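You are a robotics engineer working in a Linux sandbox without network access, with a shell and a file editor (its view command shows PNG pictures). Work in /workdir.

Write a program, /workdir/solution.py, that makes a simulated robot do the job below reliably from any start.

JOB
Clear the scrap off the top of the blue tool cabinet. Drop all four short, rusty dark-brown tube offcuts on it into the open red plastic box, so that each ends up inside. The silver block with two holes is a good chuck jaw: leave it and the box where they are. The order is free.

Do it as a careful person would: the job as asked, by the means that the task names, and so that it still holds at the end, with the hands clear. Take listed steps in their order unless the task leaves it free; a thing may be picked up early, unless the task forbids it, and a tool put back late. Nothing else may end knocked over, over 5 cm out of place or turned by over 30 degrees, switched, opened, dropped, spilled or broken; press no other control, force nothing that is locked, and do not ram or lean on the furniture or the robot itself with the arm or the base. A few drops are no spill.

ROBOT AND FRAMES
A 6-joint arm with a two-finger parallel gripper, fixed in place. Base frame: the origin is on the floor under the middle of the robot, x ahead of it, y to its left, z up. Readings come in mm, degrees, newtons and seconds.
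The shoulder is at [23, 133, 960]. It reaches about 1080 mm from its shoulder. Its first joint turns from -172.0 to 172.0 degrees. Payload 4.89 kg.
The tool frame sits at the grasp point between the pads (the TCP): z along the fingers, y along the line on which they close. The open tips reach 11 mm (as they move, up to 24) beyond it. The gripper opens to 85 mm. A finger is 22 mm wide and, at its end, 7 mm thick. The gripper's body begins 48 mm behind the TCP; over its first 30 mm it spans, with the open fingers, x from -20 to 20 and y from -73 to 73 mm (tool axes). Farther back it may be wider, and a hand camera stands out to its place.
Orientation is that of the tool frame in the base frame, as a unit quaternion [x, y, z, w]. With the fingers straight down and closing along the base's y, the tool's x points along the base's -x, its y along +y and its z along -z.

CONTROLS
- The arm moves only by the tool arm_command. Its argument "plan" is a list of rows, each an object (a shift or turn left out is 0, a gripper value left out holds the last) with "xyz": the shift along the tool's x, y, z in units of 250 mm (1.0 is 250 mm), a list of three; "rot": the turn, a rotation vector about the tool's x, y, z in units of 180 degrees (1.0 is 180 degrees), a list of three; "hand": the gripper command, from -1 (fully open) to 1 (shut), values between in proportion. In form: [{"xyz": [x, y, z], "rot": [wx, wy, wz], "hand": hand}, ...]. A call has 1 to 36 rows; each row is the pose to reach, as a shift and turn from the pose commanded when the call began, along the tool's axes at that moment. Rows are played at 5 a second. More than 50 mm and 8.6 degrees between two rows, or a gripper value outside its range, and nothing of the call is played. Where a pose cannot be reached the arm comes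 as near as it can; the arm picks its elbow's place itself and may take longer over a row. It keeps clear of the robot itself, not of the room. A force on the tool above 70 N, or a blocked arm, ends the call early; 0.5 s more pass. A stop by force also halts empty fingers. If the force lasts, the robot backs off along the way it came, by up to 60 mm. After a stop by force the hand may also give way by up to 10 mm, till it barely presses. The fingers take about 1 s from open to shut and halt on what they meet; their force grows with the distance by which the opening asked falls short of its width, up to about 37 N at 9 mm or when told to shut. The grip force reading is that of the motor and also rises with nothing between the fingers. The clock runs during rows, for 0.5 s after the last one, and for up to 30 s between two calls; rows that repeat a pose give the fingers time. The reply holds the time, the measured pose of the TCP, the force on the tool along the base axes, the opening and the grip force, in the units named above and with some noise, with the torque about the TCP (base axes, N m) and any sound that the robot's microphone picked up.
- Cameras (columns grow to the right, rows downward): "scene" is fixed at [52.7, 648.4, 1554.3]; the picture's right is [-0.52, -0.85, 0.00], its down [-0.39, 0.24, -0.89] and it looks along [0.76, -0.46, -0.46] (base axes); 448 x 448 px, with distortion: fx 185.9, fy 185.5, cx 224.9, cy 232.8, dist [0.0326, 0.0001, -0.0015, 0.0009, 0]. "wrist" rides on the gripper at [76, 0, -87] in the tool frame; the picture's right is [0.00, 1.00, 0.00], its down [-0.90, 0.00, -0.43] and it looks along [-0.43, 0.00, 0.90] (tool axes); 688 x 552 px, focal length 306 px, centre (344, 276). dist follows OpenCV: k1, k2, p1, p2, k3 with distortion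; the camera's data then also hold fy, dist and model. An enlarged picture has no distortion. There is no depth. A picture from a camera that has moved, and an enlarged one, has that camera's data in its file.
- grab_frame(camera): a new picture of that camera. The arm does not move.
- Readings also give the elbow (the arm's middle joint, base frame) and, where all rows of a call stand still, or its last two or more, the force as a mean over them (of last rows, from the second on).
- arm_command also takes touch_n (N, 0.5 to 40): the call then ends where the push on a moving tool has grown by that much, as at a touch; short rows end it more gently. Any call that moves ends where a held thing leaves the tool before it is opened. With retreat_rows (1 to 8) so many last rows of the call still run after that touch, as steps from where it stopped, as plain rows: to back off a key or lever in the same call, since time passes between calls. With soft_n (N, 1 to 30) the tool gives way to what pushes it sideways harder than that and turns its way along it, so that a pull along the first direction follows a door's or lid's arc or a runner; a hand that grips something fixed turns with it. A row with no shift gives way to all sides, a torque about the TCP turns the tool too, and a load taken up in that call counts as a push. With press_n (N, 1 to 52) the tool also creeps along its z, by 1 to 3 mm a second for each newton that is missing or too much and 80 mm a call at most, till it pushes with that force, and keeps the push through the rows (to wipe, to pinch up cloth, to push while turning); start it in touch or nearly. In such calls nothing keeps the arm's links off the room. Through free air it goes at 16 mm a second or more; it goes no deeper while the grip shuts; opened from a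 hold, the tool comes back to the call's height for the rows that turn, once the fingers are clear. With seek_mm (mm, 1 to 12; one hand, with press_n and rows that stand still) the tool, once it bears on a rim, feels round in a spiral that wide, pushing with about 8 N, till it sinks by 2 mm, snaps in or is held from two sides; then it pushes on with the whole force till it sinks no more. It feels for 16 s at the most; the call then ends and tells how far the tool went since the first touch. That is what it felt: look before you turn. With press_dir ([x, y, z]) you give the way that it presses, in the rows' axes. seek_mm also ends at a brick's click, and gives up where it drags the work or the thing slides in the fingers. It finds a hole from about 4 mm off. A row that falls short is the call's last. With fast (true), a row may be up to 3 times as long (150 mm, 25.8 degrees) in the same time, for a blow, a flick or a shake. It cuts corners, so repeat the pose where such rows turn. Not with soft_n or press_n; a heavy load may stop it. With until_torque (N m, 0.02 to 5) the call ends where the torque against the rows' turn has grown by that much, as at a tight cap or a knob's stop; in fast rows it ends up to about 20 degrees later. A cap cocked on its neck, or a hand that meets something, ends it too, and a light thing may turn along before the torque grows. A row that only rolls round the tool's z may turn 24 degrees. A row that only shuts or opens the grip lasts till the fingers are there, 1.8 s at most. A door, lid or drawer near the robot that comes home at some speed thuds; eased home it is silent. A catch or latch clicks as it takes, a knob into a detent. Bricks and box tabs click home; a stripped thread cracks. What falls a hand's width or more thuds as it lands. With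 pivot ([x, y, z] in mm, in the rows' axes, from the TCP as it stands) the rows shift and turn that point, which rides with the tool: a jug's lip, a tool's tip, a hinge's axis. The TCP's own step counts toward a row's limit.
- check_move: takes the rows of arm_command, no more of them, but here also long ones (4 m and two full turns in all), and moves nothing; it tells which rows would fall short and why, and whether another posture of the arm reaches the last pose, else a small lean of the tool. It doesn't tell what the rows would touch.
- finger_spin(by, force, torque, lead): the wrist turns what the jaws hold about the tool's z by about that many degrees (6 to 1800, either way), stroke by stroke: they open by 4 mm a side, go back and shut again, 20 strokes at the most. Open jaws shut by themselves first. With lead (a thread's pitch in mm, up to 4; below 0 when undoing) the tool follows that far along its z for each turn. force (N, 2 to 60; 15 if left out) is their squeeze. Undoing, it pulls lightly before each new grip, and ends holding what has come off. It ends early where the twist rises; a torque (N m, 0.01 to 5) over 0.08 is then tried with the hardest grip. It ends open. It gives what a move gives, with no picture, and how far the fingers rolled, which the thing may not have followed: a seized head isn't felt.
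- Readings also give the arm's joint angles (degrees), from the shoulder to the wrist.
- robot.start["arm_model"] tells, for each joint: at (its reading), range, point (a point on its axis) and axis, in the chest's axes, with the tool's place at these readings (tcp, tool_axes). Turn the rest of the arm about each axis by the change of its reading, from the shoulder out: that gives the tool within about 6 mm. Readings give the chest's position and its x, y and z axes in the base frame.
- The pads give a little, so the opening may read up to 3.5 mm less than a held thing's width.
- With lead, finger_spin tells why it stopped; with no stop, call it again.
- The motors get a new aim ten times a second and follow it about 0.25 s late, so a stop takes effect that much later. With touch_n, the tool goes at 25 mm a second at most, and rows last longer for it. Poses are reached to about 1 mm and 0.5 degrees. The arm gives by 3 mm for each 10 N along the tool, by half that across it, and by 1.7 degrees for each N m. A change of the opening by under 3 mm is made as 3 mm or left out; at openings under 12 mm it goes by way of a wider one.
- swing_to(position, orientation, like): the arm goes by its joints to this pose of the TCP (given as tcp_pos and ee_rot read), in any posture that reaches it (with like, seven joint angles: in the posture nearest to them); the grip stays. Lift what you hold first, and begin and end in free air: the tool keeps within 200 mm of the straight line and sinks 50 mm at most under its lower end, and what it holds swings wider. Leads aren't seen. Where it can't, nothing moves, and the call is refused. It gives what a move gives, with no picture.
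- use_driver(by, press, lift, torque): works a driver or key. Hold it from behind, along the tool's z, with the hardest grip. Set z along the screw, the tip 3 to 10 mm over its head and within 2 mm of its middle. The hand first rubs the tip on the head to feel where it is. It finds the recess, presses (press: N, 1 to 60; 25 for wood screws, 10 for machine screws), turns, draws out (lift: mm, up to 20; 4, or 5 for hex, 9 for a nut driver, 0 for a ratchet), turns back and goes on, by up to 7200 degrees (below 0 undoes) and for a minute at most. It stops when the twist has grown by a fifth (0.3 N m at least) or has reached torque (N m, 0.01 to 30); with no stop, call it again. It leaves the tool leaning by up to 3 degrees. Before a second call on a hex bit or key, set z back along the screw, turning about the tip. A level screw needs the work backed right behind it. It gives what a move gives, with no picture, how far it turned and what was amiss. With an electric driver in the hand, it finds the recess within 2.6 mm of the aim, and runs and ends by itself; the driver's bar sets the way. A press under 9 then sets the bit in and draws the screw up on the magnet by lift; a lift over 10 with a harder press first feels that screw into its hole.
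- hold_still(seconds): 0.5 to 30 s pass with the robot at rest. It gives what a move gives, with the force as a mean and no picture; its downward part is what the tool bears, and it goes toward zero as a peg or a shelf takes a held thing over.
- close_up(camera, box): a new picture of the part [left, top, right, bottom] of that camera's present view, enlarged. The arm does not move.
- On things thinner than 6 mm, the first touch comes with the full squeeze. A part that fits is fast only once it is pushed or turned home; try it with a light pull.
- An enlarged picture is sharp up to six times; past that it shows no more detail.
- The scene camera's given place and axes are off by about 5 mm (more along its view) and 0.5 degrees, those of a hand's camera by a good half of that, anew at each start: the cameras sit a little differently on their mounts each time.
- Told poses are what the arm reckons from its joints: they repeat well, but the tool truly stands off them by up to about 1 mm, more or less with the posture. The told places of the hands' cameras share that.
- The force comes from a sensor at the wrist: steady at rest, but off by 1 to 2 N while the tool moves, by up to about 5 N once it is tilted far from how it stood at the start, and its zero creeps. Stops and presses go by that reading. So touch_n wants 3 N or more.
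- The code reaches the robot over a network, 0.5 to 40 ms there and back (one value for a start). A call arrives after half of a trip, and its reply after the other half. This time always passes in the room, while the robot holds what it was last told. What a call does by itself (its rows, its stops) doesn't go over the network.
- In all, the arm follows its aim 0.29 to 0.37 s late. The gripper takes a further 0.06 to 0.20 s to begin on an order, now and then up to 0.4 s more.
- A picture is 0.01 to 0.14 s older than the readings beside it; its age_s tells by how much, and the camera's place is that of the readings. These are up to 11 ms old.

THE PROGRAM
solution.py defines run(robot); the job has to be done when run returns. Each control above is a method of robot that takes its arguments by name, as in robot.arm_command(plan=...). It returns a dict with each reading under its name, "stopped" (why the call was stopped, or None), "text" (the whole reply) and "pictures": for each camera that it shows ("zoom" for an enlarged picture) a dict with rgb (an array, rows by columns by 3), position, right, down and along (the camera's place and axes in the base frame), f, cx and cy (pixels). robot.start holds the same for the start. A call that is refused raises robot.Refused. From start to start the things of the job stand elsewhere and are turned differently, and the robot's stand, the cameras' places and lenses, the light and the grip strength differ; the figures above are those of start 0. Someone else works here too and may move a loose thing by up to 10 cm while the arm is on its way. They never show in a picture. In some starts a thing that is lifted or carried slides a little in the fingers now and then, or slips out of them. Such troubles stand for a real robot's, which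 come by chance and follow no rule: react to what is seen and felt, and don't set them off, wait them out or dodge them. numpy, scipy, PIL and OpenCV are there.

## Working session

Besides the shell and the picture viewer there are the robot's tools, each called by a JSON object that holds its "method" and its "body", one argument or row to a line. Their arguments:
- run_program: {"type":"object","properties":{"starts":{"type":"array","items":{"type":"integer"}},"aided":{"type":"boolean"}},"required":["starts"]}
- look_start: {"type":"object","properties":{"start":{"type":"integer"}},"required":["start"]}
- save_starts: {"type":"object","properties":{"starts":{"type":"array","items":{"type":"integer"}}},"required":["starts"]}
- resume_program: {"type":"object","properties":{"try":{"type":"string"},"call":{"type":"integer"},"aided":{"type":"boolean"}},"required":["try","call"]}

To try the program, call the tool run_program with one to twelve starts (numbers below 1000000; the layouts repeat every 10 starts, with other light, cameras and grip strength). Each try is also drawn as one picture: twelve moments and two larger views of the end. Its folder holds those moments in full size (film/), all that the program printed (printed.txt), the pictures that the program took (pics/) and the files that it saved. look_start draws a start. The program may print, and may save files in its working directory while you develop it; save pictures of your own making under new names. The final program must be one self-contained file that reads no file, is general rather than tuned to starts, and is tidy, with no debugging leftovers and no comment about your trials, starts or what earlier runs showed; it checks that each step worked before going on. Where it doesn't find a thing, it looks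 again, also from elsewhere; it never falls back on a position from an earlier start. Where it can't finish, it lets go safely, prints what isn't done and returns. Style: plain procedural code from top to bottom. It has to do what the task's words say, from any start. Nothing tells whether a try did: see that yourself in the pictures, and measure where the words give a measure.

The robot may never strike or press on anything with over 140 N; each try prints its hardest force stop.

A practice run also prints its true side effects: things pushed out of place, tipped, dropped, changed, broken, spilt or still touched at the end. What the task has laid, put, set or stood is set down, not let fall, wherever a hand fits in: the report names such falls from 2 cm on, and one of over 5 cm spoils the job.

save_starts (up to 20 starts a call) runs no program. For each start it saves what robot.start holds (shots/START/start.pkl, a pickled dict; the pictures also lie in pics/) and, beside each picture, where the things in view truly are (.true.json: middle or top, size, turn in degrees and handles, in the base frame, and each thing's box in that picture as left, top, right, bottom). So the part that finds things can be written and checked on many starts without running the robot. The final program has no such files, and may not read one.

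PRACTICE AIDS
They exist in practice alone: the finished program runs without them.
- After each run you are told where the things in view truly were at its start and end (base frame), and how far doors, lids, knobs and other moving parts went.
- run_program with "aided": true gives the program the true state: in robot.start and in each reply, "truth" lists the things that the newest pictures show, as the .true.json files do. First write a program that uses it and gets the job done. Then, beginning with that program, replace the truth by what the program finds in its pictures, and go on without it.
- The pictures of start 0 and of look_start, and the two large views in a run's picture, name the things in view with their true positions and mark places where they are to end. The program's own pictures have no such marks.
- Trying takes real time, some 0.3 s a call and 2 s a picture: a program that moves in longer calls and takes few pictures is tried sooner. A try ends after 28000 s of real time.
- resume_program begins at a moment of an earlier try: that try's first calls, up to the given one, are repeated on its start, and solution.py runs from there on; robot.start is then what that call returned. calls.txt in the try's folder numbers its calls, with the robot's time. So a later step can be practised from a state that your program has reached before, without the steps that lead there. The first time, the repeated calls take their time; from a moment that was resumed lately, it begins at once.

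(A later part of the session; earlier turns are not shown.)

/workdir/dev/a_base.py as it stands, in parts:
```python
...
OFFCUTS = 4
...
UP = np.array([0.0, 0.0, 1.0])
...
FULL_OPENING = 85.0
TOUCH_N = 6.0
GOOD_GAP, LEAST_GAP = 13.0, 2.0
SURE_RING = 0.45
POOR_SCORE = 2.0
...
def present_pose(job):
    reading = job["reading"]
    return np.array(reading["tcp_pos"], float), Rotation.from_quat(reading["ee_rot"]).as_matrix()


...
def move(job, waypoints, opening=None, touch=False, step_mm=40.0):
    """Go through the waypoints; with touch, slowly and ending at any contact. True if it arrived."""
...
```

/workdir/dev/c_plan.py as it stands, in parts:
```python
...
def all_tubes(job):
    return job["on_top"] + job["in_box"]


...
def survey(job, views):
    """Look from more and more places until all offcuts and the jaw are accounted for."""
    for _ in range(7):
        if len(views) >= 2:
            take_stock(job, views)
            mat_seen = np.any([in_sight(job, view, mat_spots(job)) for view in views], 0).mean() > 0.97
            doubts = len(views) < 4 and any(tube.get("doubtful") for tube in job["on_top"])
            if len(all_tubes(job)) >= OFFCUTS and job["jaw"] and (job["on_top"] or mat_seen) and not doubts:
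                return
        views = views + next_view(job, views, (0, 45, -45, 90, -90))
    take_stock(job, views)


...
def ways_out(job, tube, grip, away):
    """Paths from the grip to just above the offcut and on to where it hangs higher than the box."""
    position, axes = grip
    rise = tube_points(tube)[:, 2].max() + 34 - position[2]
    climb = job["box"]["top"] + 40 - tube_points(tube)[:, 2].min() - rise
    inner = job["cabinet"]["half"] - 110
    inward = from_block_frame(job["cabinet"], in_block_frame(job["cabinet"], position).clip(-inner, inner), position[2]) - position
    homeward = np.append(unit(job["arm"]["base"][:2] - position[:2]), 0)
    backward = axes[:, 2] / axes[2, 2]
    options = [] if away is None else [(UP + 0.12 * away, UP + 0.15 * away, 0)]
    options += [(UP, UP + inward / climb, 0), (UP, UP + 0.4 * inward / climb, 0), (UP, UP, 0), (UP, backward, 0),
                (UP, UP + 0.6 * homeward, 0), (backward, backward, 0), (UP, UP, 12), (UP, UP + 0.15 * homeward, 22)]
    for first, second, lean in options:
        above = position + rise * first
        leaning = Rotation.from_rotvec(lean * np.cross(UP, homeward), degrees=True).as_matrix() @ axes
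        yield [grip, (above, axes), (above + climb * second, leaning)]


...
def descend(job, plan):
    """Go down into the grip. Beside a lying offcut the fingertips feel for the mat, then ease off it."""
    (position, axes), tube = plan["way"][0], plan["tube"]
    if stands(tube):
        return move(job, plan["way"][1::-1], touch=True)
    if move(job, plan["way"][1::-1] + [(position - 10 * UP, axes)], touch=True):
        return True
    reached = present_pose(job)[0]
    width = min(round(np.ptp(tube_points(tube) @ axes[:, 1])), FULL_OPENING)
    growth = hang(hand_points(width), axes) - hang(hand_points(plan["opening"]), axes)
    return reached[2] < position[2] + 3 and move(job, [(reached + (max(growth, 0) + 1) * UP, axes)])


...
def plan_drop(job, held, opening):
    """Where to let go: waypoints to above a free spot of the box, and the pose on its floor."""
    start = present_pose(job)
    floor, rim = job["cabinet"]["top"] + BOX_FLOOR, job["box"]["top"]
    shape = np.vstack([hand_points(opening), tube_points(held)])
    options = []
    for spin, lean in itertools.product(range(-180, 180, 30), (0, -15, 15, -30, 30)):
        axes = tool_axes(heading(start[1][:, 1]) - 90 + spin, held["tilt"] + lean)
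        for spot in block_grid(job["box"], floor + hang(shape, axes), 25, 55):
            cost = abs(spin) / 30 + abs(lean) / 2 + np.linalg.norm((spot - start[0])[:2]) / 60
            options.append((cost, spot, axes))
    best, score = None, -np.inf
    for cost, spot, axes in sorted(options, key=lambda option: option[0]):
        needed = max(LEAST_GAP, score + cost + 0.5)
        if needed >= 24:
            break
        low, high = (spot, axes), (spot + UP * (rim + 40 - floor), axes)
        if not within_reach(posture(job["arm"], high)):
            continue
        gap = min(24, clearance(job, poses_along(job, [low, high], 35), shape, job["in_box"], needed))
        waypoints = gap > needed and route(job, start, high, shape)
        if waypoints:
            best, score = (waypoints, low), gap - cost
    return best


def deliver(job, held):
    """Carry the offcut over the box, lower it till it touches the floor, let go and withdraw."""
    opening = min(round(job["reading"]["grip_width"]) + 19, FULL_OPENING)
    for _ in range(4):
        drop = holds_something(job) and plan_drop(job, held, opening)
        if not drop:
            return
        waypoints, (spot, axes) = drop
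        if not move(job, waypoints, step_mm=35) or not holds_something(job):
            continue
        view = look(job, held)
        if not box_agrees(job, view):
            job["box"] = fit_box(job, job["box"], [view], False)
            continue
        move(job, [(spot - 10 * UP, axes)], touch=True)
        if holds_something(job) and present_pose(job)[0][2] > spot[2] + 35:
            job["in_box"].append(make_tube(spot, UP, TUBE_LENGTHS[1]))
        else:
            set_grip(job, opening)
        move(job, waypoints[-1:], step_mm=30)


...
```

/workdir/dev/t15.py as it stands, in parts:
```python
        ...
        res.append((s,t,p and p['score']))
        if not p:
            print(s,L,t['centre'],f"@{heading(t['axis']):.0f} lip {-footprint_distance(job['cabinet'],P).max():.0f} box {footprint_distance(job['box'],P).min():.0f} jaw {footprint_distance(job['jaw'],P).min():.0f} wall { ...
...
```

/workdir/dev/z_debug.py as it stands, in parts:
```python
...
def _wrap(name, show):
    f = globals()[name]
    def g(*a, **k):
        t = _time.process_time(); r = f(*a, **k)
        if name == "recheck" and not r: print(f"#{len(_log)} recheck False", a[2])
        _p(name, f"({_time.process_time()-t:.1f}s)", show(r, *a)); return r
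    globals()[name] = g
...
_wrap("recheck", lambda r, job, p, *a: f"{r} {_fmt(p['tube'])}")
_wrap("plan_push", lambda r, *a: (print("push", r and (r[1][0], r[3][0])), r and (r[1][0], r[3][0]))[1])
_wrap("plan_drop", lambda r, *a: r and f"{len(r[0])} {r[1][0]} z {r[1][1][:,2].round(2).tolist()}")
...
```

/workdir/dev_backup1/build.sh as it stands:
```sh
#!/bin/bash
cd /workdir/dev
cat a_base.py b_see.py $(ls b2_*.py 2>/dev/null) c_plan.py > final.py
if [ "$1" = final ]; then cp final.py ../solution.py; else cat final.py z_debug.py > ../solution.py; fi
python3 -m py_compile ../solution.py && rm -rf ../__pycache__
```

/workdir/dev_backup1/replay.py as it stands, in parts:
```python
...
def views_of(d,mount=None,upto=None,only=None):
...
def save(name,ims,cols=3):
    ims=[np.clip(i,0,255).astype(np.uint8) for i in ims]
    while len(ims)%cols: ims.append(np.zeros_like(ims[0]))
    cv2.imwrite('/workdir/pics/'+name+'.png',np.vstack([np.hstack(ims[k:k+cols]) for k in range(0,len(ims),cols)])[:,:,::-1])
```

{"method": "run_program", "body": {
  "starts": [60,61,62,63,64,65,66,67,68,69,79,89]
}}

```text
start 60: the program ran to its end; ended at 244 s after 89 calls; force stops 0; side effects: none; picture: runs/015_start60/film.png
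truly, at the start (base frame, mm): rusty offcut middle [743.0, 9.0, 985.0], turned 22.0 degrees; scrap box middle [760.0, -246.0, 1045.0], turned 0.0 degrees; rusty offcut middle [576.0, 48.0, 989.0], turned -63.0 degrees; rusty offcut middle [657.0, 165.0, 1005.0], turned -90.0 degrees; rusty offcut middle [611.0, 167.0, 997.0], turned -4.0 degrees
truly, at the end (base frame, mm): rusty offcut middle [799.0, -155.0, 989.0], turned 87.0 degrees; scrap box middle [760.0, -246.0, 1045.0], turned 0.0 degrees; rusty offcut middle [747.0, -233.0, 1009.0], turned -90.0 degrees; rusty offcut middle [721.0, -311.0, 1001.0], turned 26.0 degrees
truly, parts that move: top tool cabinet drawer slides from 0 (shut) to 375 (open) mm: 0 at the start, 0 to 0 on the way, 0 at the end; second tool cabinet drawer slides from 0 (shut) to 375 (open) mm: 0 at the start, 0 to 0 on the way, 0 at the end; third tool cabinet drawer slides from 0 (shut) to 375 (open) mm: 0 at the start, 0 to 0 on the way, 0 at the end; fourth tool cabinet drawer slides from 0 (shut) to 375 (open) mm: 0 at the start, 0 to 0 on the way, 0 at the end
#58 recheck False True
Done: all 4 offcuts are in the box.

start 61: the program ran to its end; ended at 234 s after 82 calls; force stops 0; side effects: none; picture: runs/015_start61/film.png
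truly, at the start (base frame, mm): rusty offcut middle [864.0, 208.0, 985.0], turned -98.0 degrees; scrap box middle [814.0, -230.0, 1045.0], turned 0.0 degrees; rusty offcut middle [563.0, 45.0, 989.0], turned -176.0 degrees; rusty offcut middle [939.0, 205.0, 1005.0], turned -158.0 degrees; rusty offcut middle [569.0, 128.0, 997.0], turned -8.0 degrees
truly, at the end (base frame, mm): rusty offcut middle [839.0, -290.0, 989.0], turned -99.0 degrees; scrap box middle [814.0, -230.0, 1045.0], turned 0.0 degrees; rusty offcut middle [801.0, -138.0, 993.0], turned -176.0 degrees; rusty offcut middle [853.0, -163.0, 1009.0], turned 173.0 degrees; rusty offcut middle [774.0, -190.0, 1001.0], turned 52.0 degrees; soft chuck jaw middle [804.0, 90.0, 980.0], turned 0.0 degrees
truly, parts that move: top tool cabinet drawer slides from 0 (shut) to 375 (open) mm: 0 at the start, 0 to 0 on the way, 0 at the end; second tool cabinet drawer slides from 0 (shut) to 375 (open) mm: 0 at the start, 0 to 0 on the way, 0 at the end; third tool cabinet drawer slides from 0 (shut) to 375 (open) mm: 0 at the start, 0 to 0 on the way, 0 at the end; fourth tool cabinet drawer slides from 0 (shut) to 375 (open) mm: 0 at the start, 0 to 0 on the way, 0 at the end
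Done: all 4 offcuts are in the box.

start 62: the program ran to its end; ended at 221 s after 80 calls; force stops 0; side effects: none; picture: runs/015_start62/film.png
truly, at the start (base frame, mm): rusty offcut middle [750.0, 137.0, 985.0], turned 172.0 degrees; scrap box middle [625.0, -280.0, 1045.0], turned 0.0 degrees; rusty offcut middle [597.0, 88.0, 989.0], turned 22.0 degrees; rusty offcut middle [834.0, -46.0, 1005.0], turned -90.0 degrees; rusty offcut middle [577.0, 159.0, 997.0], turned 73.0 degrees
truly, at the end (base frame, mm): rusty offcut middle [667.0, -189.0, 989.0], turned 172.0 degrees; scrap box middle [625.0, -280.0, 1045.0], turned 0.0 degrees; rusty offcut middle [584.0, -266.0, 993.0], turned 22.0 degrees; rusty offcut middle [694.0, -267.0, 1009.0], turned -91.0 degrees; rusty offcut middle [585.0, -187.0, 1001.0], turned 72.0 degrees; soft chuck jaw middle [615.0, 40.0, 980.0], turned 0.0 degrees; top tool cabinet drawer middle [561.0, -150.0, 872.0], slid to 0.0 (shut 0.0, open 375.0)
truly, parts that move: top tool cabinet drawer slides from 0 (shut) to 375 (open) mm: 0 at the start, 0 to 0 on the way, 0 at the end; second tool cabinet drawer slides from 0 (shut) to 375 (open) mm: 0 at the start, 0 to 0 on the way, 0 at the end; third tool cabinet drawer slides from 0 (shut) to 375 (open) mm: 0 at the start, 0 to 0 on the way, 0 at the end; fourth tool cabinet drawer slides from 0 (shut) to 375 (open) mm: 0 at the start, 0 to 0 on the way, 0 at the end
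Done: all 4 offcuts are in the box.

start 63: the program ran to its end; ended at 332 s after 125 calls; force stops 0; side effects: none; picture: runs/015_start63/film.png
truly, at the start (base frame, mm): rusty offcut middle [719.0, 156.0, 985.0], turned 99.0 degrees; scrap box middle [760.0, -241.0, 1045.0], turned 0.0 degrees; rusty offcut middle [579.0, 103.0, 989.0], turned -89.0 degrees; rusty offcut middle [959.0, 27.0, 1005.0], turned -81.0 degrees; rusty offcut middle [634.0, 65.0, 997.0], turned -8.0 degrees
truly, at the end (base frame, mm): rusty offcut middle [720.0, -255.0, 979.0], turned -146.0 degrees; scrap box middle [760.0, -241.0, 1045.0], turned 0.0 degrees; rusty offcut middle [856.0, -150.0, 1009.0], turned -81.0 degrees; rusty offcut middle [792.0, -198.0, 979.0], turned -31.0 degrees
truly, parts that move: top tool cabinet drawer slides from 0 (shut) to 375 (open) mm: 0 at the start, 0 to 0 on the way, 0 at the end; second tool cabinet drawer slides from 0 (shut) to 375 (open) mm: 0 at the start, 0 to 0 on the way, 0 at the end; third tool cabinet drawer slides from 0 (shut) to 375 (open) mm: 0 at the start, 0 to 0 on the way, 0 at the end; fourth tool cabinet drawer slides from 0 (shut) to 375 (open) mm: 0 at the start, 0 to 0 on the way, 0 at the end
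#13 [648.4, 64.5, 1216.5] w=0.0 : the held thing left the to
#42 [723.4, 145.4, 1075.3] w=0.0  the held thing left the too
#55 [723.6, 77.1, 1188.1] w=0.0 : the held thing left the to
Done: all 4 offcuts are in the box.

start 64: the program ran to its end; ended at 242 s after 89 calls; force stops 0; side effects: none; picture: runs/015_start64/film.png
truly, at the start (base frame, mm): rusty offcut middle [753.0, -43.0, 985.0], turned -91.0 degrees; scrap box middle [632.0, -282.0, 1045.0], turned 180.0 degrees; rusty offcut middle [553.0, -51.0, 989.0], turned 175.0 degrees; rusty offcut middle [811.0, -11.0, 1005.0], turned -161.0 degrees; rusty offcut middle [509.0, 18.0, 997.0], turned -110.0 degrees; soft chuck jaw middle [586.0, 40.0, 980.0], turned 0.0 degrees
truly, at the end (base frame, mm): rusty offcut middle [646.0, -374.0, 989.0], turned -93.0 degrees; scrap box middle [632.0, -282.0, 1045.0], turned -180.0 degrees; rusty offcut middle [565.0, -347.0, 993.0], turned 85.0 degrees; rusty offcut middle [671.0, -268.0, 1009.0], turned -161.0 degrees; rusty offcut middle [619.0, -190.0, 1001.0], turned -110.0 degrees
truly, parts that move: top tool cabinet drawer slides from 0 (shut) to 375 (open) mm: 0 at the start, 0 to 0 on the way, 0 at the end; second tool cabinet drawer slides from 0 (shut) to 375 (open) mm: 0 at the start, 0 to 0 on the way, 0 at the end; third tool cabinet drawer slides from 0 (shut) to 375 (open) mm: 0 at the start, 0 to 0 on the way, 0 at the end; fourth tool cabinet drawer slides from 0 (shut) to 375 (open) mm: 0 at the start, 0 to 0 on the way, 0 at the end
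#42 recheck False True
Done: all 4 offcuts are in the box.

start 65: the program ran to its end; ended at 244 s after 89 calls; force stops 0; side effects: none; picture: runs/015_start65/film.png
truly, at the start (base frame, mm): rusty offcut middle [797.0, 187.0, 985.0], turned -66.0 degrees; scrap box middle [747.0, -230.0, 1045.0], turned 0.0 degrees; rusty offcut middle [544.0, 163.0, 989.0], turned -117.0 degrees; rusty offcut middle [717.0, 143.0, 1005.0], turned -119.0 degrees; rusty offcut middle [621.0, 50.0, 997.0], turned 3.0 degrees
truly, at the end (base frame, mm): rusty offcut middle [785.0, -164.0, 989.0], turned -96.0 degrees; scrap box middle [747.0, -230.0, 1045.0], turned 0.0 degrees; rusty offcut middle [732.0, -243.0, 993.0], turned -117.0 degrees; rusty offcut middle [706.0, -295.0, 1009.0], turned -120.0 degrees; rusty offcut middle [732.0, -139.0, 1001.0], turned 3.0 degrees
truly, parts that move: top tool cabinet drawer slides from 0 (shut) to 375 (open) mm: 0 at the start, 0 to 0 on the way, 0 at the end; second tool cabinet drawer slides from 0 (shut) to 375 (open) mm: 0 at the start, 0 to 0 on the way, 0 at the end; third tool cabinet drawer slides from 0 (shut) to 375 (open) mm: 0 at the start, 0 to 0 on the way, 0 at the end; fourth tool cabinet drawer slides from 0 (shut) to 375 (open) mm: 0 at the start, 0 to 0 on the way, 0 at the end
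#26 recheck False True
Done: all 4 offcuts are in the box.

start 66: the program ran to its end; ended at 210 s after 81 calls; force stops 0; side effects: none; picture: runs/015_start66/film.png
truly, at the start (base frame, mm): rusty offcut middle [797.0, 150.0, 985.0], turned 16.0 degrees; scrap box middle [753.0, -241.0, 1045.0], turned -180.0 degrees; rusty offcut middle [546.0, -105.0, 989.0], turned 45.0 degrees; rusty offcut middle [690.0, -4.0, 1005.0], turned -175.0 degrees; rusty offcut middle [526.0, -17.0, 997.0], turned 31.0 degrees
truly, at the end (base frame, mm): rusty offcut middle [794.0, -150.0, 989.0], turned 16.0 degrees; scrap box middle [753.0, -241.0, 1045.0], turned -180.0 degrees; rusty offcut middle [770.0, -255.0, 993.0], turned 74.0 degrees; rusty offcut middle [714.0, -309.0, 1009.0], turned -175.0 degrees; rusty offcut middle [741.0, -151.0, 1001.0], turned 31.0 degrees
truly, parts that move: top tool cabinet drawer slides from 0 (shut) to 375 (open) mm: 0 at the start, 0 to 0 on the way, 0 at the end; second tool cabinet drawer slides from 0 (shut) to 375 (open) mm: 0 at the start, 0 to 0 on the way, 0 at the end; third tool cabinet drawer slides from 0 (shut) to 375 (open) mm: 0 at the start, 0 to 0 on the way, 0 at the end; fourth tool cabinet drawer slides from 0 (shut) to 375 (open) mm: 0 at the start, 0 to 0 on the way, 0 at the end
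#42 recheck False True
Done: all 4 offcuts are in the box.

start 67: the program ran to its end; ended at 198 s after 70 calls; force stops 0; side effects: none; picture: runs/015_start67/film.png
truly, at the start (base frame, mm): rusty offcut middle [714.0, -19.0, 985.0], turned 45.0 degrees; scrap box middle [826.0, -330.0, 1045.0], turned 0.0 degrees; rusty offcut middle [563.0, -283.0, 989.0], turned 144.0 degrees; rusty offcut middle [801.0, -66.0, 1005.0], turned -156.0 degrees; rusty offcut middle [589.0, 8.0, 997.0], turned 166.0 degrees
truly, at the end (base frame, mm): rusty offcut middle [759.0, -291.0, 989.0], turned -105.0 degrees; scrap box middle [826.0, -330.0, 1045.0], turned 0.0 degrees; rusty offcut middle [785.0, -212.0, 993.0], turned -97.0 degrees; rusty offcut middle [787.0, -359.0, 1009.0], turned 175.0 degrees; rusty offcut middle [851.0, -271.0, 1001.0], turned 137.0 degrees; soft chuck jaw middle [816.0, -10.0, 980.0], turned 0.0 degrees
truly, parts that move: top tool cabinet drawer slides from 0 (shut) to 375 (open) mm: 0 at the start, 0 to 0 on the way, 0 at the end; second tool cabinet drawer slides from 0 (shut) to 375 (open) mm: 0 at the start, 0 to 0 on the way, 0 at the end; third tool cabinet drawer slides from 0 (shut) to 375 (open) mm: 0 at the start, 0 to 0 on the way, 0 at the end; fourth tool cabinet drawer slides from 0 (shut) to 375 (open) mm: 0 at the start, 0 to 0 on the way, 0 at the end
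Done: all 4 offcuts are in the box.

start 68: the program ran to its end; ended at 187 s after 70 calls; force stops 0; side effects: none; picture: runs/015_start68/film.png
truly, at the start (base frame, mm): rusty offcut middle [780.0, -88.0, 985.0], turned -26.0 degrees; scrap box middle [705.0, -293.0, 1045.0], turned -87.0 degrees; rusty offcut middle [625.0, 74.0, 989.0], turned -156.0 degrees; rusty offcut middle [891.0, -27.0, 1005.0], turned -49.0 degrees; rusty offcut middle [626.0, -2.0, 997.0], turned -63.0 degrees
truly, at the end (base frame, mm): rusty offcut middle [745.0, -333.0, 989.0], turned -59.0 degrees; scrap box middle [705.0, -293.0, 1045.0], turned -87.0 degrees; rusty offcut middle [715.0, -252.0, 993.0], turned -156.0 degrees; rusty offcut middle [796.0, -250.0, 1009.0], turned -50.0 degrees; rusty offcut middle [637.0, -256.0, 1001.0], turned -63.0 degrees
truly, parts that move: top tool cabinet drawer slides from 0 (shut) to 375 (open) mm: 0 at the start, 0 to 0 on the way, 0 at the end; second tool cabinet drawer slides from 0 (shut) to 375 (open) mm: 0 at the start, 0 to 0 on the way, 0 at the end; third tool cabinet drawer slides from 0 (shut) to 375 (open) mm: 0 at the start, 0 to 0 on the way, 0 at the end; fourth tool cabinet drawer slides from 0 (shut) to 375 (open) mm: 0 at the start, 0 to 0 on the way, 0 at the end
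Done: all 4 offcuts are in the box.

start 69: the program ran to its end; ended at 226 s after 81 calls; force stops 0; side effects: none; picture: runs/015_start69/film.png
truly, at the start (base frame, mm): rusty offcut middle [885.0, -228.0, 985.0], turned -98.0 degrees; scrap box middle [650.0, -256.0, 1045.0], turned -177.0 degrees; rusty offcut middle [707.0, 6.0, 989.0], turned -58.0 degrees; rusty offcut middle [664.0, 129.0, 1005.0], turned -20.0 degrees; rusty offcut middle [549.0, 141.0, 997.0], turned 94.0 degrees
truly, at the end (base frame, mm): rusty offcut middle [694.0, -348.0, 989.0], turned -98.0 degrees; scrap box middle [650.0, -256.0, 1045.0], turned -177.0 degrees; rusty offcut middle [612.0, -299.0, 993.0], turned -57.0 degrees; rusty offcut middle [689.0, -216.0, 1009.0], turned -20.0 degrees; rusty offcut middle [632.0, -165.0, 1001.0], turned 94.0 degrees; soft chuck jaw middle [700.0, 74.0, 980.0], turned 0.0 degrees
truly, parts that move: top tool cabinet drawer slides from 0 (shut) to 375 (open) mm: 0 at the start, 0 to 0 on the way, 0 at the end; second tool cabinet drawer slides from 0 (shut) to 375 (open) mm: 0 at the start, 0 to 0 on the way, 0 at the end; third tool cabinet drawer slides from 0 (shut) to 375 (open) mm: 0 at the start, 0 to 0 on the way, 0 at the end; fourth tool cabinet drawer slides from 0 (shut) to 375 (open) mm: 0 at the start, 0 to 0 on the way, 0 at the end
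#42 recheck False True
Done: all 4 offcuts are in the box.

start 79: the program ran to its end; ended at 277 s after 96 calls; force stops 0; side effects: none; picture: runs/015_start79/film.png
truly, at the start (base frame, mm): rusty offcut middle [885.0, -228.0, 985.0], turned -98.0 degrees; scrap box middle [650.0, -256.0, 1045.0], turned -177.0 degrees; rusty offcut middle [707.0, 6.0, 989.0], turned -58.0 degrees; rusty offcut middle [664.0, 129.0, 1005.0], turned -20.0 degrees; rusty offcut middle [549.0, 141.0, 997.0], turned 94.0 degrees
truly, at the end (base frame, mm): rusty offcut middle [693.0, -293.0, 989.0], turned -101.0 degrees; scrap box middle [650.0, -256.0, 1045.0], turned -177.0 degrees; rusty offcut middle [581.0, -271.0, 979.0], turned 142.0 degrees; rusty offcut middle [689.0, -213.0, 1009.0], turned -20.0 degrees; rusty offcut middle [631.0, -164.0, 1001.0], turned 98.0 degrees; soft chuck jaw middle [700.0, 74.0, 980.0], turned 0.0 degrees
truly, parts that move: top tool cabinet drawer slides from 0 (shut) to 375 (open) mm: 0 at the start, 0 to 0 on the way, 0 at the end; second tool cabinet drawer slides from 0 (shut) to 375 (open) mm: 0 at the start, 0 to 0 on the way, 0 at the end; third tool cabinet drawer slides from 0 (shut) to 375 (open) mm: 0 at the start, 0 to 0 on the way, 0 at the end; fourth tool cabinet drawer slides from 0 (shut) to 375 (open) mm: 0 at the start, 0 to 0 on the way, 0 at the end
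#45 [706.5, 6.9, 1155.5] w=0.0  the held thing left the too
#57 recheck False True
Done: all 4 offcuts are in the box.

start 89: the program ran to its end; ended at 346 s after 120 calls; force stops 0; side effects: none; picture: runs/015_start89/film.png
truly, at the start (base frame, mm): rusty offcut middle [885.0, -228.0, 985.0], turned -98.0 degrees; scrap box middle [650.0, -256.0, 1045.0], turned -177.0 degrees; rusty offcut middle [707.0, 6.0, 989.0], turned -58.0 degrees; rusty offcut middle [664.0, 129.0, 1005.0], turned -20.0 degrees; rusty offcut middle [549.0, 141.0, 997.0], turned 94.0 degrees
truly, at the end (base frame, mm): rusty offcut middle [616.0, -352.0, 989.0], turned -102.0 degrees; scrap box middle [650.0, -256.0, 1045.0], turned -177.0 degrees; rusty offcut middle [664.0, -243.0, 993.0], turned -59.0 degrees; rusty offcut middle [699.0, -348.0, 979.0], turned -138.0 degrees; rusty offcut middle [631.0, -165.0, 1001.0], turned 94.0 degrees
truly, parts that move: top tool cabinet drawer slides from 0 (shut) to 375 (open) mm: 0 at the start, 0 to 0 on the way, 0 at the end; second tool cabinet drawer slides from 0 (shut) to 375 (open) mm: 0 at the start, 0 to 0 on the way, 0 at the end; third tool cabinet drawer slides from 0 (shut) to 375 (open) mm: 0 at the start, 0 to 0 on the way, 0 at the end; fourth tool cabinet drawer slides from 0 (shut) to 375 (open) mm: 0 at the start, 0 to 0 on the way, 0 at the end
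#59 recheck False True
Done: all 4 offcuts are in the box.
```

```bash
cd /workdir/runs && cat > /workdir/dev/audit.py <<'EOF'
import sys,glob,re,pickle,numpy as np
for d in sorted(glob.glob(f'/workdir/runs/{sys.argv[1]}_*')):
    L=open(d+'/log.txt').read().split('\n'); seq=''; n=0; last=''
    for l in L:
        if 'grab_frame' in l: n+=1
        if l.startswith('take_stock'):
            top=l.split('| in')[0].count('['); inb=l.split('| in')[1].split('|')[0].count('['); last=f'{n}v:{top}+{inb}'
        if l.startswith('choose_pick'):
            m=re.search(r'([SL])\[.*score ([\d.]+)',l); seq+=f' {last}>'+(f'{m[1]}{float(m[2]):.0f}' if m else 'None'); n=0
        if l.startswith('recheck') or l.startswith('plan_drop'): n=-1 if l.startswith('plan_drop') else 0
    F=max(np.linalg.norm(eval(m)) for m in re.findall(r'f=(\[.*?\])','\n'.join(L)))
    top=re.search(r'first_survey.*cab \[(.*)\]','\n'.join(L))[1].split()[-1]
    print(d.split('start')[-1],seq,last,f'F{F:.0f} z{top}')
EOF
python3 /workdir/dev/audit.py 015; grep -E "choose_pick|take_stock|recheck" 015_start89/log.txt | tail -22 | cut -c1-170 | sed 's/| cab.*//' | uniq -w 40 -s 18
```

```text
60  3v:4+0>S13 2v:3+1>S13 2v:2+2>S13 2v:1+3>S11 2v:1+3>S12 7v:0+4 F3 z961.
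61  3v:4+0>S13 4v:3+1>S13 4v:2+2>S13 4v:1+3>S10 2v:0+4 F3 z963.
62  3v:4+0>S13 2v:3+1>S13 2v:2+2>S12 2v:1+3>S12 7v:0+4 F2 z961.
63  3v:4+0>S13 2v:4+0>S13 2v:3+1>S13 2v:3+1>S11 2v:3+1>S9 2v:2+2>L9 4v:1+3>L11 7v:0+4 F7 z960.
64  3v:4+0>S13 2v:3+1>S13 2v:2+2>S10 2v:2+2>S12 2v:1+3>S8 7v:0+4 F3 z962.
65  3v:4+0>S13 2v:3+1>S13 2v:3+1>S13 2v:2+2>S13 2v:1+3>S12 7v:0+4 F2 z962.
66  3v:4+0>S13 2v:3+1>S13 2v:2+2>S12 2v:2+2>S12 2v:1+3>S9 3v:0+4 F2 z960.
67  3v:4+0>S13 2v:3+1>S13 2v:2+2>S13 2v:1+3>S11 2v:0+4 F1 z959.
68  3v:4+0>S13 2v:3+1>S13 2v:2+2>S12 2v:1+3>S11 2v:0+4 F3 z958.
69  3v:4+0>S13 2v:3+1>S12 2v:2+2>S11 2v:2+2>S12 2v:1+3>S6 3v:0+4 F2 z960.
79  3v:4+0>S13 2v:3+1>S12 2v:2+2>S11 3v:2+2>L7 2v:2+2>S6 2v:1+3>L5 3v:0+4 F16 z961.
89  3v:4+0>S13 2v:3+1>S12 3v:3+1>S11 3v:3+1>S12 3v:2+2>L11 2v:1+3>S7 4v:0+4 F12 z962.
take_stock (1.0s) top S[ 885.3 -227.9  987.2]L50 S[708.    5.5 991.4]L59 L[723.  134.5 977. ]L91@132 | in S[ 632.2 -167.1 1002.8]L82 
take_stock (0.8s) top S[ 885.4 -228.1  987.6]L51 S[707.3   5.1 992.6]L61 L[721.2 133.7 977. ]L89@131 | in S[ 632.2 -167.1 1002.8]L82 
choose_pick (2.3s) S[707.3   5.1 992.6]L61 score 11.0 gap 12.5 open 58 z [0.03, -0.14, -0.99] yaw -80 [707.3   5.1 993.2] [ 707.3    5.1 1204.3]
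recheck (0.3s) True S[707.    5.4 992.6]L61
recheck (0.5s) False S[707.    5.4 992.6]L61
take_stock (1.0s) top S[ 885.3 -227.7  987.3]L51 S[658.9  27.4 991.2]L58 L[722.5 135.1 977. ]L90@133 | in S[ 631.9 -167.2 1001.9]L80 
take_stock (0.9s) top S[ 885.5 -228.1  987.6]L51 S[658.8  26.7 992.4]L61 L[721.3 133.7 977. ]L90@131 | in S[ 631.9 -167.2 1001.9]L80 
choose_pick (3.1s) S[658.8  26.7 992.4]L61 score 12.0 gap 13.0 open 58 z [0.0, 0.0, -1.0] yaw -87 [658.8  26.7 993. ] [ 658.8   26.7 1204.1]
recheck (0.3s) True S[658.3  27.2 992.4]L61
recheck (0.5s) True S[658.   28.4 992.4]L61
take_stock (0.9s) top S[ 885.  -227.8  987.5]L51 L[723.1 134.8 977. ]L91@133 | in S[ 632.2 -166.8 1002.6]L81 S[ 664.3 -243.9  994.5]L65 
take_stock (0.8s) top S[ 885.3 -228.1  987.7]L51 L[721.2 133.4 977. ]L90@130 | in S[ 632.2 -166.8 1002.6]L81 S[ 664.3 -243.9  994.5]L65 
choose_pick (2.2s) L[721.2 133.4 977. ]L90@130 score 10.6 gap 11.9 open 54 z [0.09, -0.11, -0.99] yaw -50 [720.1 134.8 989.6] [ 720.4   67.1 1200.7]
recheck (0.4s) True L[721.5 135.3 977. ]L90@131
recheck (0.4s) True L[720.5 136.8 977. ]L90@132
take_stock (1.0s) top S[ 884.9 -227.5  987.9]L52 | in S[ 632.6 -166.8 1003.1]L82 S[ 664.7 -243.9  994.9]L66 L[ 697.1 -350.   981. ]L92@133 
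choose_pick (2.2s) S[ 884.9 -227.5  987.9]L52 score 6.7 gap 9.1 open 58 z [0.17, 0.05, -0.98] yaw -125 [ 884.9 -227.5  993. ] [ 884.9 -227.5 1204.1]
recheck (0.3s) True S[ 884.6 -228.   987.9]L52
recheck (0.5s) True S[ 885.4 -227.1  987.9]L52
take_stock (0.9s) top  | in S[ 632.4 -166.8 1003. ]L82 S[ 664.5 -243.9  994.7]L65 L[ 692.6 -355.7  981. ]L93@130 
take_stock (0.9s) top  | in S[ 631.8 -167.  1002.2]L80 S[ 664.  -244.2  994.2]L64 S[ 616.3 -352.8  990.8]L58 L[ 697.8 -349.1  981. ]L88@132 
```

```bash
cd /workdir/runs && awk '/choose_pick/{n++} n==2' 015_start89/log.txt | grep -v take_stock | cut -c1-230 | head -16; echo; for d in 015_start79 015_start89; do python3 - $d <<'EOF'
import sys,re,numpy as np
for l in open(sys.argv[1]+'/log.txt'):
    m=re.search(r'f=(\[.*?\])',l)
    if m and np.linalg.norm(eval(m[1]))>6: print(l[:150].rstrip())
EOF
done
```

```text
choose_pick (2.6s) S[ 664.5  127.2 1007.6]L91 score 12.4 gap 13.0 open 58 z [0.0, 0.0, -1.0] yaw -48 [ 664.5  127.2 1023.1] [ 664.8   66.9 1234.2]
  #23 t=65.0 rows=9  tcp=[665.2, 66.9, 1235.3] w=58.0 g=0.0 f=[0.8, -0.1, 0.0]  
  #24 grab_frame
recheck (0.3s) True S[ 664.2  128.2 1007.6]L91
  #25 t=72.6 rows=6 touch tcp=[664.0, 127.9, 1086.3] w=58.0 g=0.0 f=[0.6, -0.2, 0.4]  
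  #26 grab_frame
recheck (0.4s) True S[ 663.4  129.3 1007.6]L91
  #27 t=76.7 rows=4 touch tcp=[663.8, 129.3, 1023.3] w=58.0 g=0.0 f=[0.5, -0.5, -0.3]  
  #28 t=78.5 rows=3  tcp=[663.8, 129.3, 1023.4] w=29.6 g=34.5 f=[0.5, -0.3, -0.3]  
  #29 t=81.3 rows=11  tcp=[663.4, 68.8, 1233.5] w=29.6 g=35.2 f=[-0.1, 0.4, -2.0]  
plan_drop (0.2s) 1 [ 687.9 -214.6 1027.4] z [-0.0, 0.0, -1.0]
  #30 t=84.2 rows=10  tcp=[690.0, -214.3, 1235.9] w=29.6 g=34.7 f=[0.1, 0.3, -1.1]  
  #31 grab_frame
  #32 t=91.8 rows=7 touch tcp=[688.6, -215.1, 1071.0] w=29.6 g=34.4 f=[0.5, -0.6, 1.2] stopped in row 5: the force on the tool changed by as much as was asked; the commanded pose now lies on the row's line, as far along as the too
  #33 t=93.9 rows=7  tcp=[687.5, -214.2, 1234.7] w=29.6 g=34.6 f=[0.2, 0.3, -1.6]  
plan_drop (0.1s) 1 [ 693.  -293.1 1027.4] z [-0.0, 0.0, -1.0]

  #84 t=242.3 rows=3  tcp=[720.5, 1.8, 982.4] w=58.0 g=25.4 f=[-0.7, 0.5, 15.7]
  #90 t=257.9 rows=3  tcp=[719.8, 139.2, 985.1] w=29.1 g=35.0 f=[-0.8, 1.6, 11.5]
```

```bash
cd /workdir/runs && awk '/choose_pick/{n++} n==2' 015_start89/log.txt | grep -v take_stock | cut -c1-170 | sed -n 16,50p; grep -B4 -A2 "#84 " 015_start79/log.txt | cut -c1-170;  grep -B3 -A1 "#90 " 015_start89/log.txt | cut -c1-170; ls 015_start89/pics | head -30 | tr '\n' ' '; cd ../dev; python3 - <<'EOF'
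exec(open('replay.py').read())
job,views,_=views_of('015_start89',only=[31,35,39,43])
save('chk',[cv2.resize(v['rgb'],None,fx=.7,fy=.7) for v in views],2); print([v['call'] for v in views])
EOF
```

```text
plan_drop (0.1s) 1 [ 693.  -293.1 1027.4] z [-0.0, 0.0, -1.0]
  #34 t=95.5 rows=4  tcp=[693.3, -293.6, 1233.7] w=29.6 g=34.7 f=[-0.5, 0.4, -0.8]  
  #35 grab_frame
  #36 t=103.1 rows=7 touch tcp=[692.6, -293.1, 1071.0] w=29.6 g=34.8 f=[-0.3, -0.6, 0.7] stopped in row 5: the force on the tool changed by as much as was asked; the comm
  #37 t=105.2 rows=7  tcp=[693.9, -292.9, 1233.8] w=29.6 g=35.4 f=[-0.2, -0.1, -1.4]  
plan_drop (0.3s) 1 [ 669.7 -347.2 1027.4] z [0.0, 0.0, -1.0]
  #38 t=108.2 rows=10  tcp=[669.6, -347.6, 1235.2] w=29.6 g=35.2 f=[0.8, 0.4, -1.0]  
  #39 grab_frame
  #40 t=115.7 rows=7 touch tcp=[670.3, -345.6, 1073.1] w=29.6 g=35.0 f=[-0.1, 0.1, 1.4] stopped in row 5: the force on the tool changed by as much as was asked; the comma
  #41 t=117.7 rows=7  tcp=[670.0, -347.5, 1234.7] w=29.6 g=34.6 f=[0.6, -0.7, -2.1]  
plan_drop (0.6s) 1 [ 614.7 -324.5 1027.4] z [0.0, -0.0, -1.0]
  #42 t=121.7 rows=14  tcp=[614.7, -325.5, 1234.2] w=29.6 g=34.7 f=[0.4, -0.4, -1.4]  
  #43 grab_frame
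  #44 t=129.2 rows=7 touch tcp=[614.6, -324.8, 1073.2] w=29.6 g=34.4 f=[0.7, 0.2, 0.8] stopped in row 5: the force on the tool changed by as much as was asked; the comman
  #45 t=131.3 rows=7  tcp=[615.2, -324.2, 1234.1] w=29.6 g=35.1 f=[0.3, 0.0, -1.1]  
  #46 t=136.2 rows=21  tcp=[662.7, 68.5, 1234.6] w=29.6 g=34.6 f=[0.0, -0.1, -0.3]  
  #47 t=143.0 rows=8 touch tcp=[663.5, 123.6, 1102.6] w=29.6 g=34.7 f=[0.0, 0.8, 0.1] stopped in row 5: the force on the tool changed by as much as was asked; the command
  #48 t=144.7 rows=3  tcp=[663.4, 123.5, 1102.8] w=58.0 g=0.0 f=[0.3, -0.1, 0.0]  
  #49 t=146.7 rows=7  tcp=[663.6, 68.0, 1234.2] w=58.0 g=0.1 f=[-0.1, 0.1, 0.3]  
  #50 t=150.7 rows=14  tcp=[722.3, 6.3, 1305.4] w=85.3 g=0.1 f=[-0.5, 0.0, 0.0]  
  #51 grab_frame
  #52 t=155.9 rows=20  tcp=[770.2, -192.4, 1308.7] w=85.3 g=0.0 f=[-0.7, -0.3, 0.3]  
  #53 grab_frame
  #54 t=159.4 rows=7  tcp=[768.3, 20.2, 1306.7] w=85.3 g=0.0 f=[-1.3, -0.5, -0.5]  
  #55 grab_frame
  #81 t=236.1 rows=6 touch tcp=[720.6, 0.0, 1025.1] w=80.7 g=0.1 f=[1.1, -0.6, 0.7]  
  #82 grab_frame
recheck (0.6s) True L[720.9  -0.1 976. ]L59@172
  #83 t=239.8 rows=4 touch tcp=[720.8, -0.0, 976.5] w=81.2 g=0.2 f=[1.1, -1.0, 2.4]  
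  #84 t=242.3 rows=3  tcp=[720.5, 1.8, 982.4] w=58.0 g=25.4 f=[-0.7, 0.5, 15.7]  
  #85 t=245.0 rows=10  tcp=[721.6, -1.0, 1188.6] w=58.0 g=25.5 f=[0.8, -0.5, -0.8]  
plan_drop (1.2s) 1 [ 582.8 -273.3  986.2] z [-0.41, 0.33, -0.85]
  #88 grab_frame
recheck (0.4s) True L[720.5 136.8 977. ]L90@132
  #89 t=255.6 rows=4 touch tcp=[719.0, 138.3, 981.6] w=54.1 g=0.8 f=[-1.4, -0.2, 5.0]  
  #90 t=257.9 rows=3  tcp=[719.8, 139.2, 985.1] w=29.1 g=35.0 f=[-0.8, 1.6, 11.5]  
  #91 t=260.7 rows=11  tcp=[721.8, 69.7, 1195.3] w=29.6 g=34.4 f=[-1.1, 0.1, -1.8]  
000_scene.json 000_scene.png 000_wrist.json 000_wrist.png 002_wrist.json 002_wrist.png 005_wrist.json 005_wrist.png 008_wrist.json 008_wrist.png 011_wrist.json 011_wrist.png 014_wrist.json 014_wrist.png 021_wrist.json 021_wrist.png 028_wrist.json 028_wrist.png 031_wrist.json 031_wrist.png 034_wrist.json 034_wrist.png 037_wrist.json 037_wrist.png 044_wrist.json 044_wrist.png 049_wrist.json 049_wrist.png 054_wrist.json 054_wrist.png [31, 35, 39, 43]
```

View /workdir/pics/chk.png

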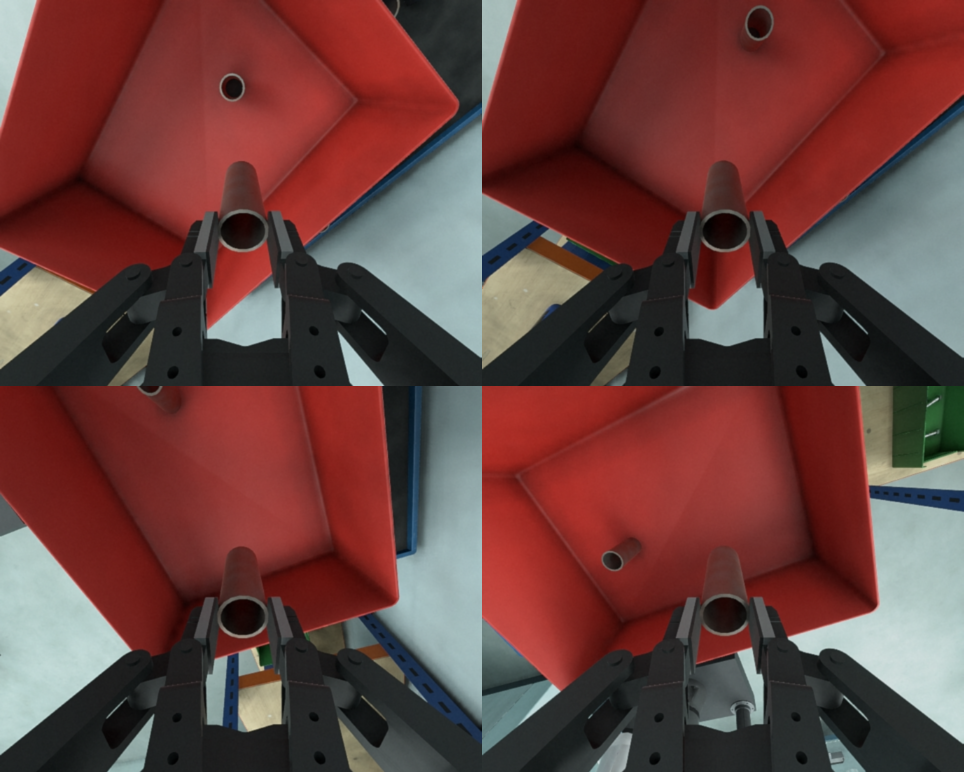

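```bash
cd /workdir/dev && python3 - <<'EOF'
s=open('c_plan.py').read()
s=s.replace('''    climb = job["box"]["top"] + 40 - tube_points''','''    climb = job["box"]["top"] + SLIDE_ROOM - tube_points''')
s=s.replace('''(spot + UP * (rim + 40 - floor), axes)''','''(spot + UP * (rim + SLIDE_ROOM - floor), axes)''')
s=s.replace('''present_pose(job)[0][2] > spot[2] + 35:''','''present_pose(job)[0][2] > spot[2] + SLIDE_ROOM:''')
s=s.replace('''    if move(job, plan["way"][1::-1] + [(position - 10 * UP, axes)], touch=True):
        return True
    reached''','''    move(job, plan["way"][1::-1] + [(position - 10 * UP, axes)], touch=True)
    reached''')
s=s.replace('''            doubts = len(views) < 4 and any(tube.get("doubtful") for tube in job["on_top"])
            if len(all_tubes(job)) >= OFFCUTS and job["jaw"] and (job["on_top"] or mat_seen) and not doubts:
                return
''','''            sure = not any(tube.get("doubtful") for tube in job["on_top"]) if job["on_top"] else mat_seen
            if len(all_tubes(job)) >= OFFCUTS and job["jaw"] and (sure or len(views) >= 4):
                return
''')
open('c_plan.py','w').write(s)
s=open('a_base.py').read()
s=s.replace("TOUCH_N = 6.0\n","TOUCH_N = 6.0\nSLIDE_ROOM = 62.0             # an offcut may slide down in the fingers by almost this much and still be held\n")
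open('a_base.py','w').write(s)
s=open('z_debug.py').read()
s=s.replace('''_wrap("plan_push"''','''_wrap("put_back", lambda r, *a: print("PUT BACK"))
_wrap("plan_push"''')
open('z_debug.py','w').write(s)
EOF
./build.sh; python3 t11.py; sed -i 's/if not p:/if not p and not (t["centre"][0]>block_corners(job["box"],0)[:,0].max()-5 and t["centre"][1]<block_corners(job["box"],0)[:,1].max()):/' t15.py;  python3 t15.py 1 40 | cut -c1-90
```

```text
2212
0
1
2
3
    0.4s [ 959.   27. 1050.] score 9.0 gap 10.9 open 58 [0.4, 0.08, -0.91] yaw 12 roll 0 depth 30 [ 865.6   26.7 1255.8] [0.4, 0.08, -0.91]
4
    0.5s [ 553.  -51. 1018.] score 8.4 gap 10.8 open 58 [0.03, -0.41, -0.91] yaw -86 roll 0 depth 27 [ 553.   -51.  1225.4] [0.03, -0.41, -0.91]
5
6
    0.8s [ 690.   -4. 1050.] score 9.0 gap 13.0 open 58 [0.07, -0.4, -0.91] yaw -80 roll 0 depth 19 [ 690.    -4.  1263.9] [0.07, -0.4, -0.91]
7
8
9
    1.9s [ 885. -228. 1010.] score 5.5 gap 7.0 open 46 [0.16, -0.23, -0.96] yaw -55 roll 0 depth 19 [ 885.  -228.  1225.7] [0.34, -0.28, -0.9]
0 90 [696.2 -20.7 975. ] @165 lip 109 box 1 jaw 63 wall 255 0.3s None
1 90 [901.7 -15.1 975. ] @179 lip 32 box 0 jaw 74 wall 52 0.3s None
1 50 [909.  -10.4 975. ] @167 lip 42 box 0 jaw 78 wall 62 0.3s None
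1 90 [751.4 -15.4 975. ] @180 lip 165 box 0 jaw 73 wall 202 0.3s None
2 90 [785.4 -76.4 975. ] @146 lip 48 box 1 jaw 120 wall 68 0.3s None
3 90 [557.  -92.8 975. ] @90 lip 1 box 39 jaw 176 wall 424 0.2s None
3 58 [921.  -21.9 975. ] @92 lip 39 box 2 jaw 130 wall 59 3.9s None
3 90 [753.8 -23.4 975. ] @180 lip 168 box 0 jaw 72 wall 197 0.3s None
3 90 [630.4 -14.7 975. ] @15 lip 42 box 6 jaw 65 wall 318 0.3s None
6 90 [827.5 -24.7 975. ] @-180 lip 55 box 1 jaw 38 wall 75 0.3s None
6 90 [ 683.4 -462.3  975. ] @-180 lip 0 box 8 jaw 472 wall 220 0.2s None
8 90 [ 800.8 -500.1  975. ] @158 lip 0 box 28 jaw 442 wall 100 0.3s None
8 50 [ 864.9 -501.4  975. ] @123 lip 1 box 36 jaw 453 wall 57 0.3s None
8 90 [762.2 -48.1 975. ] @23 lip 119 box 65 jaw 1 wall 139 0.4s None
400 none 48
```

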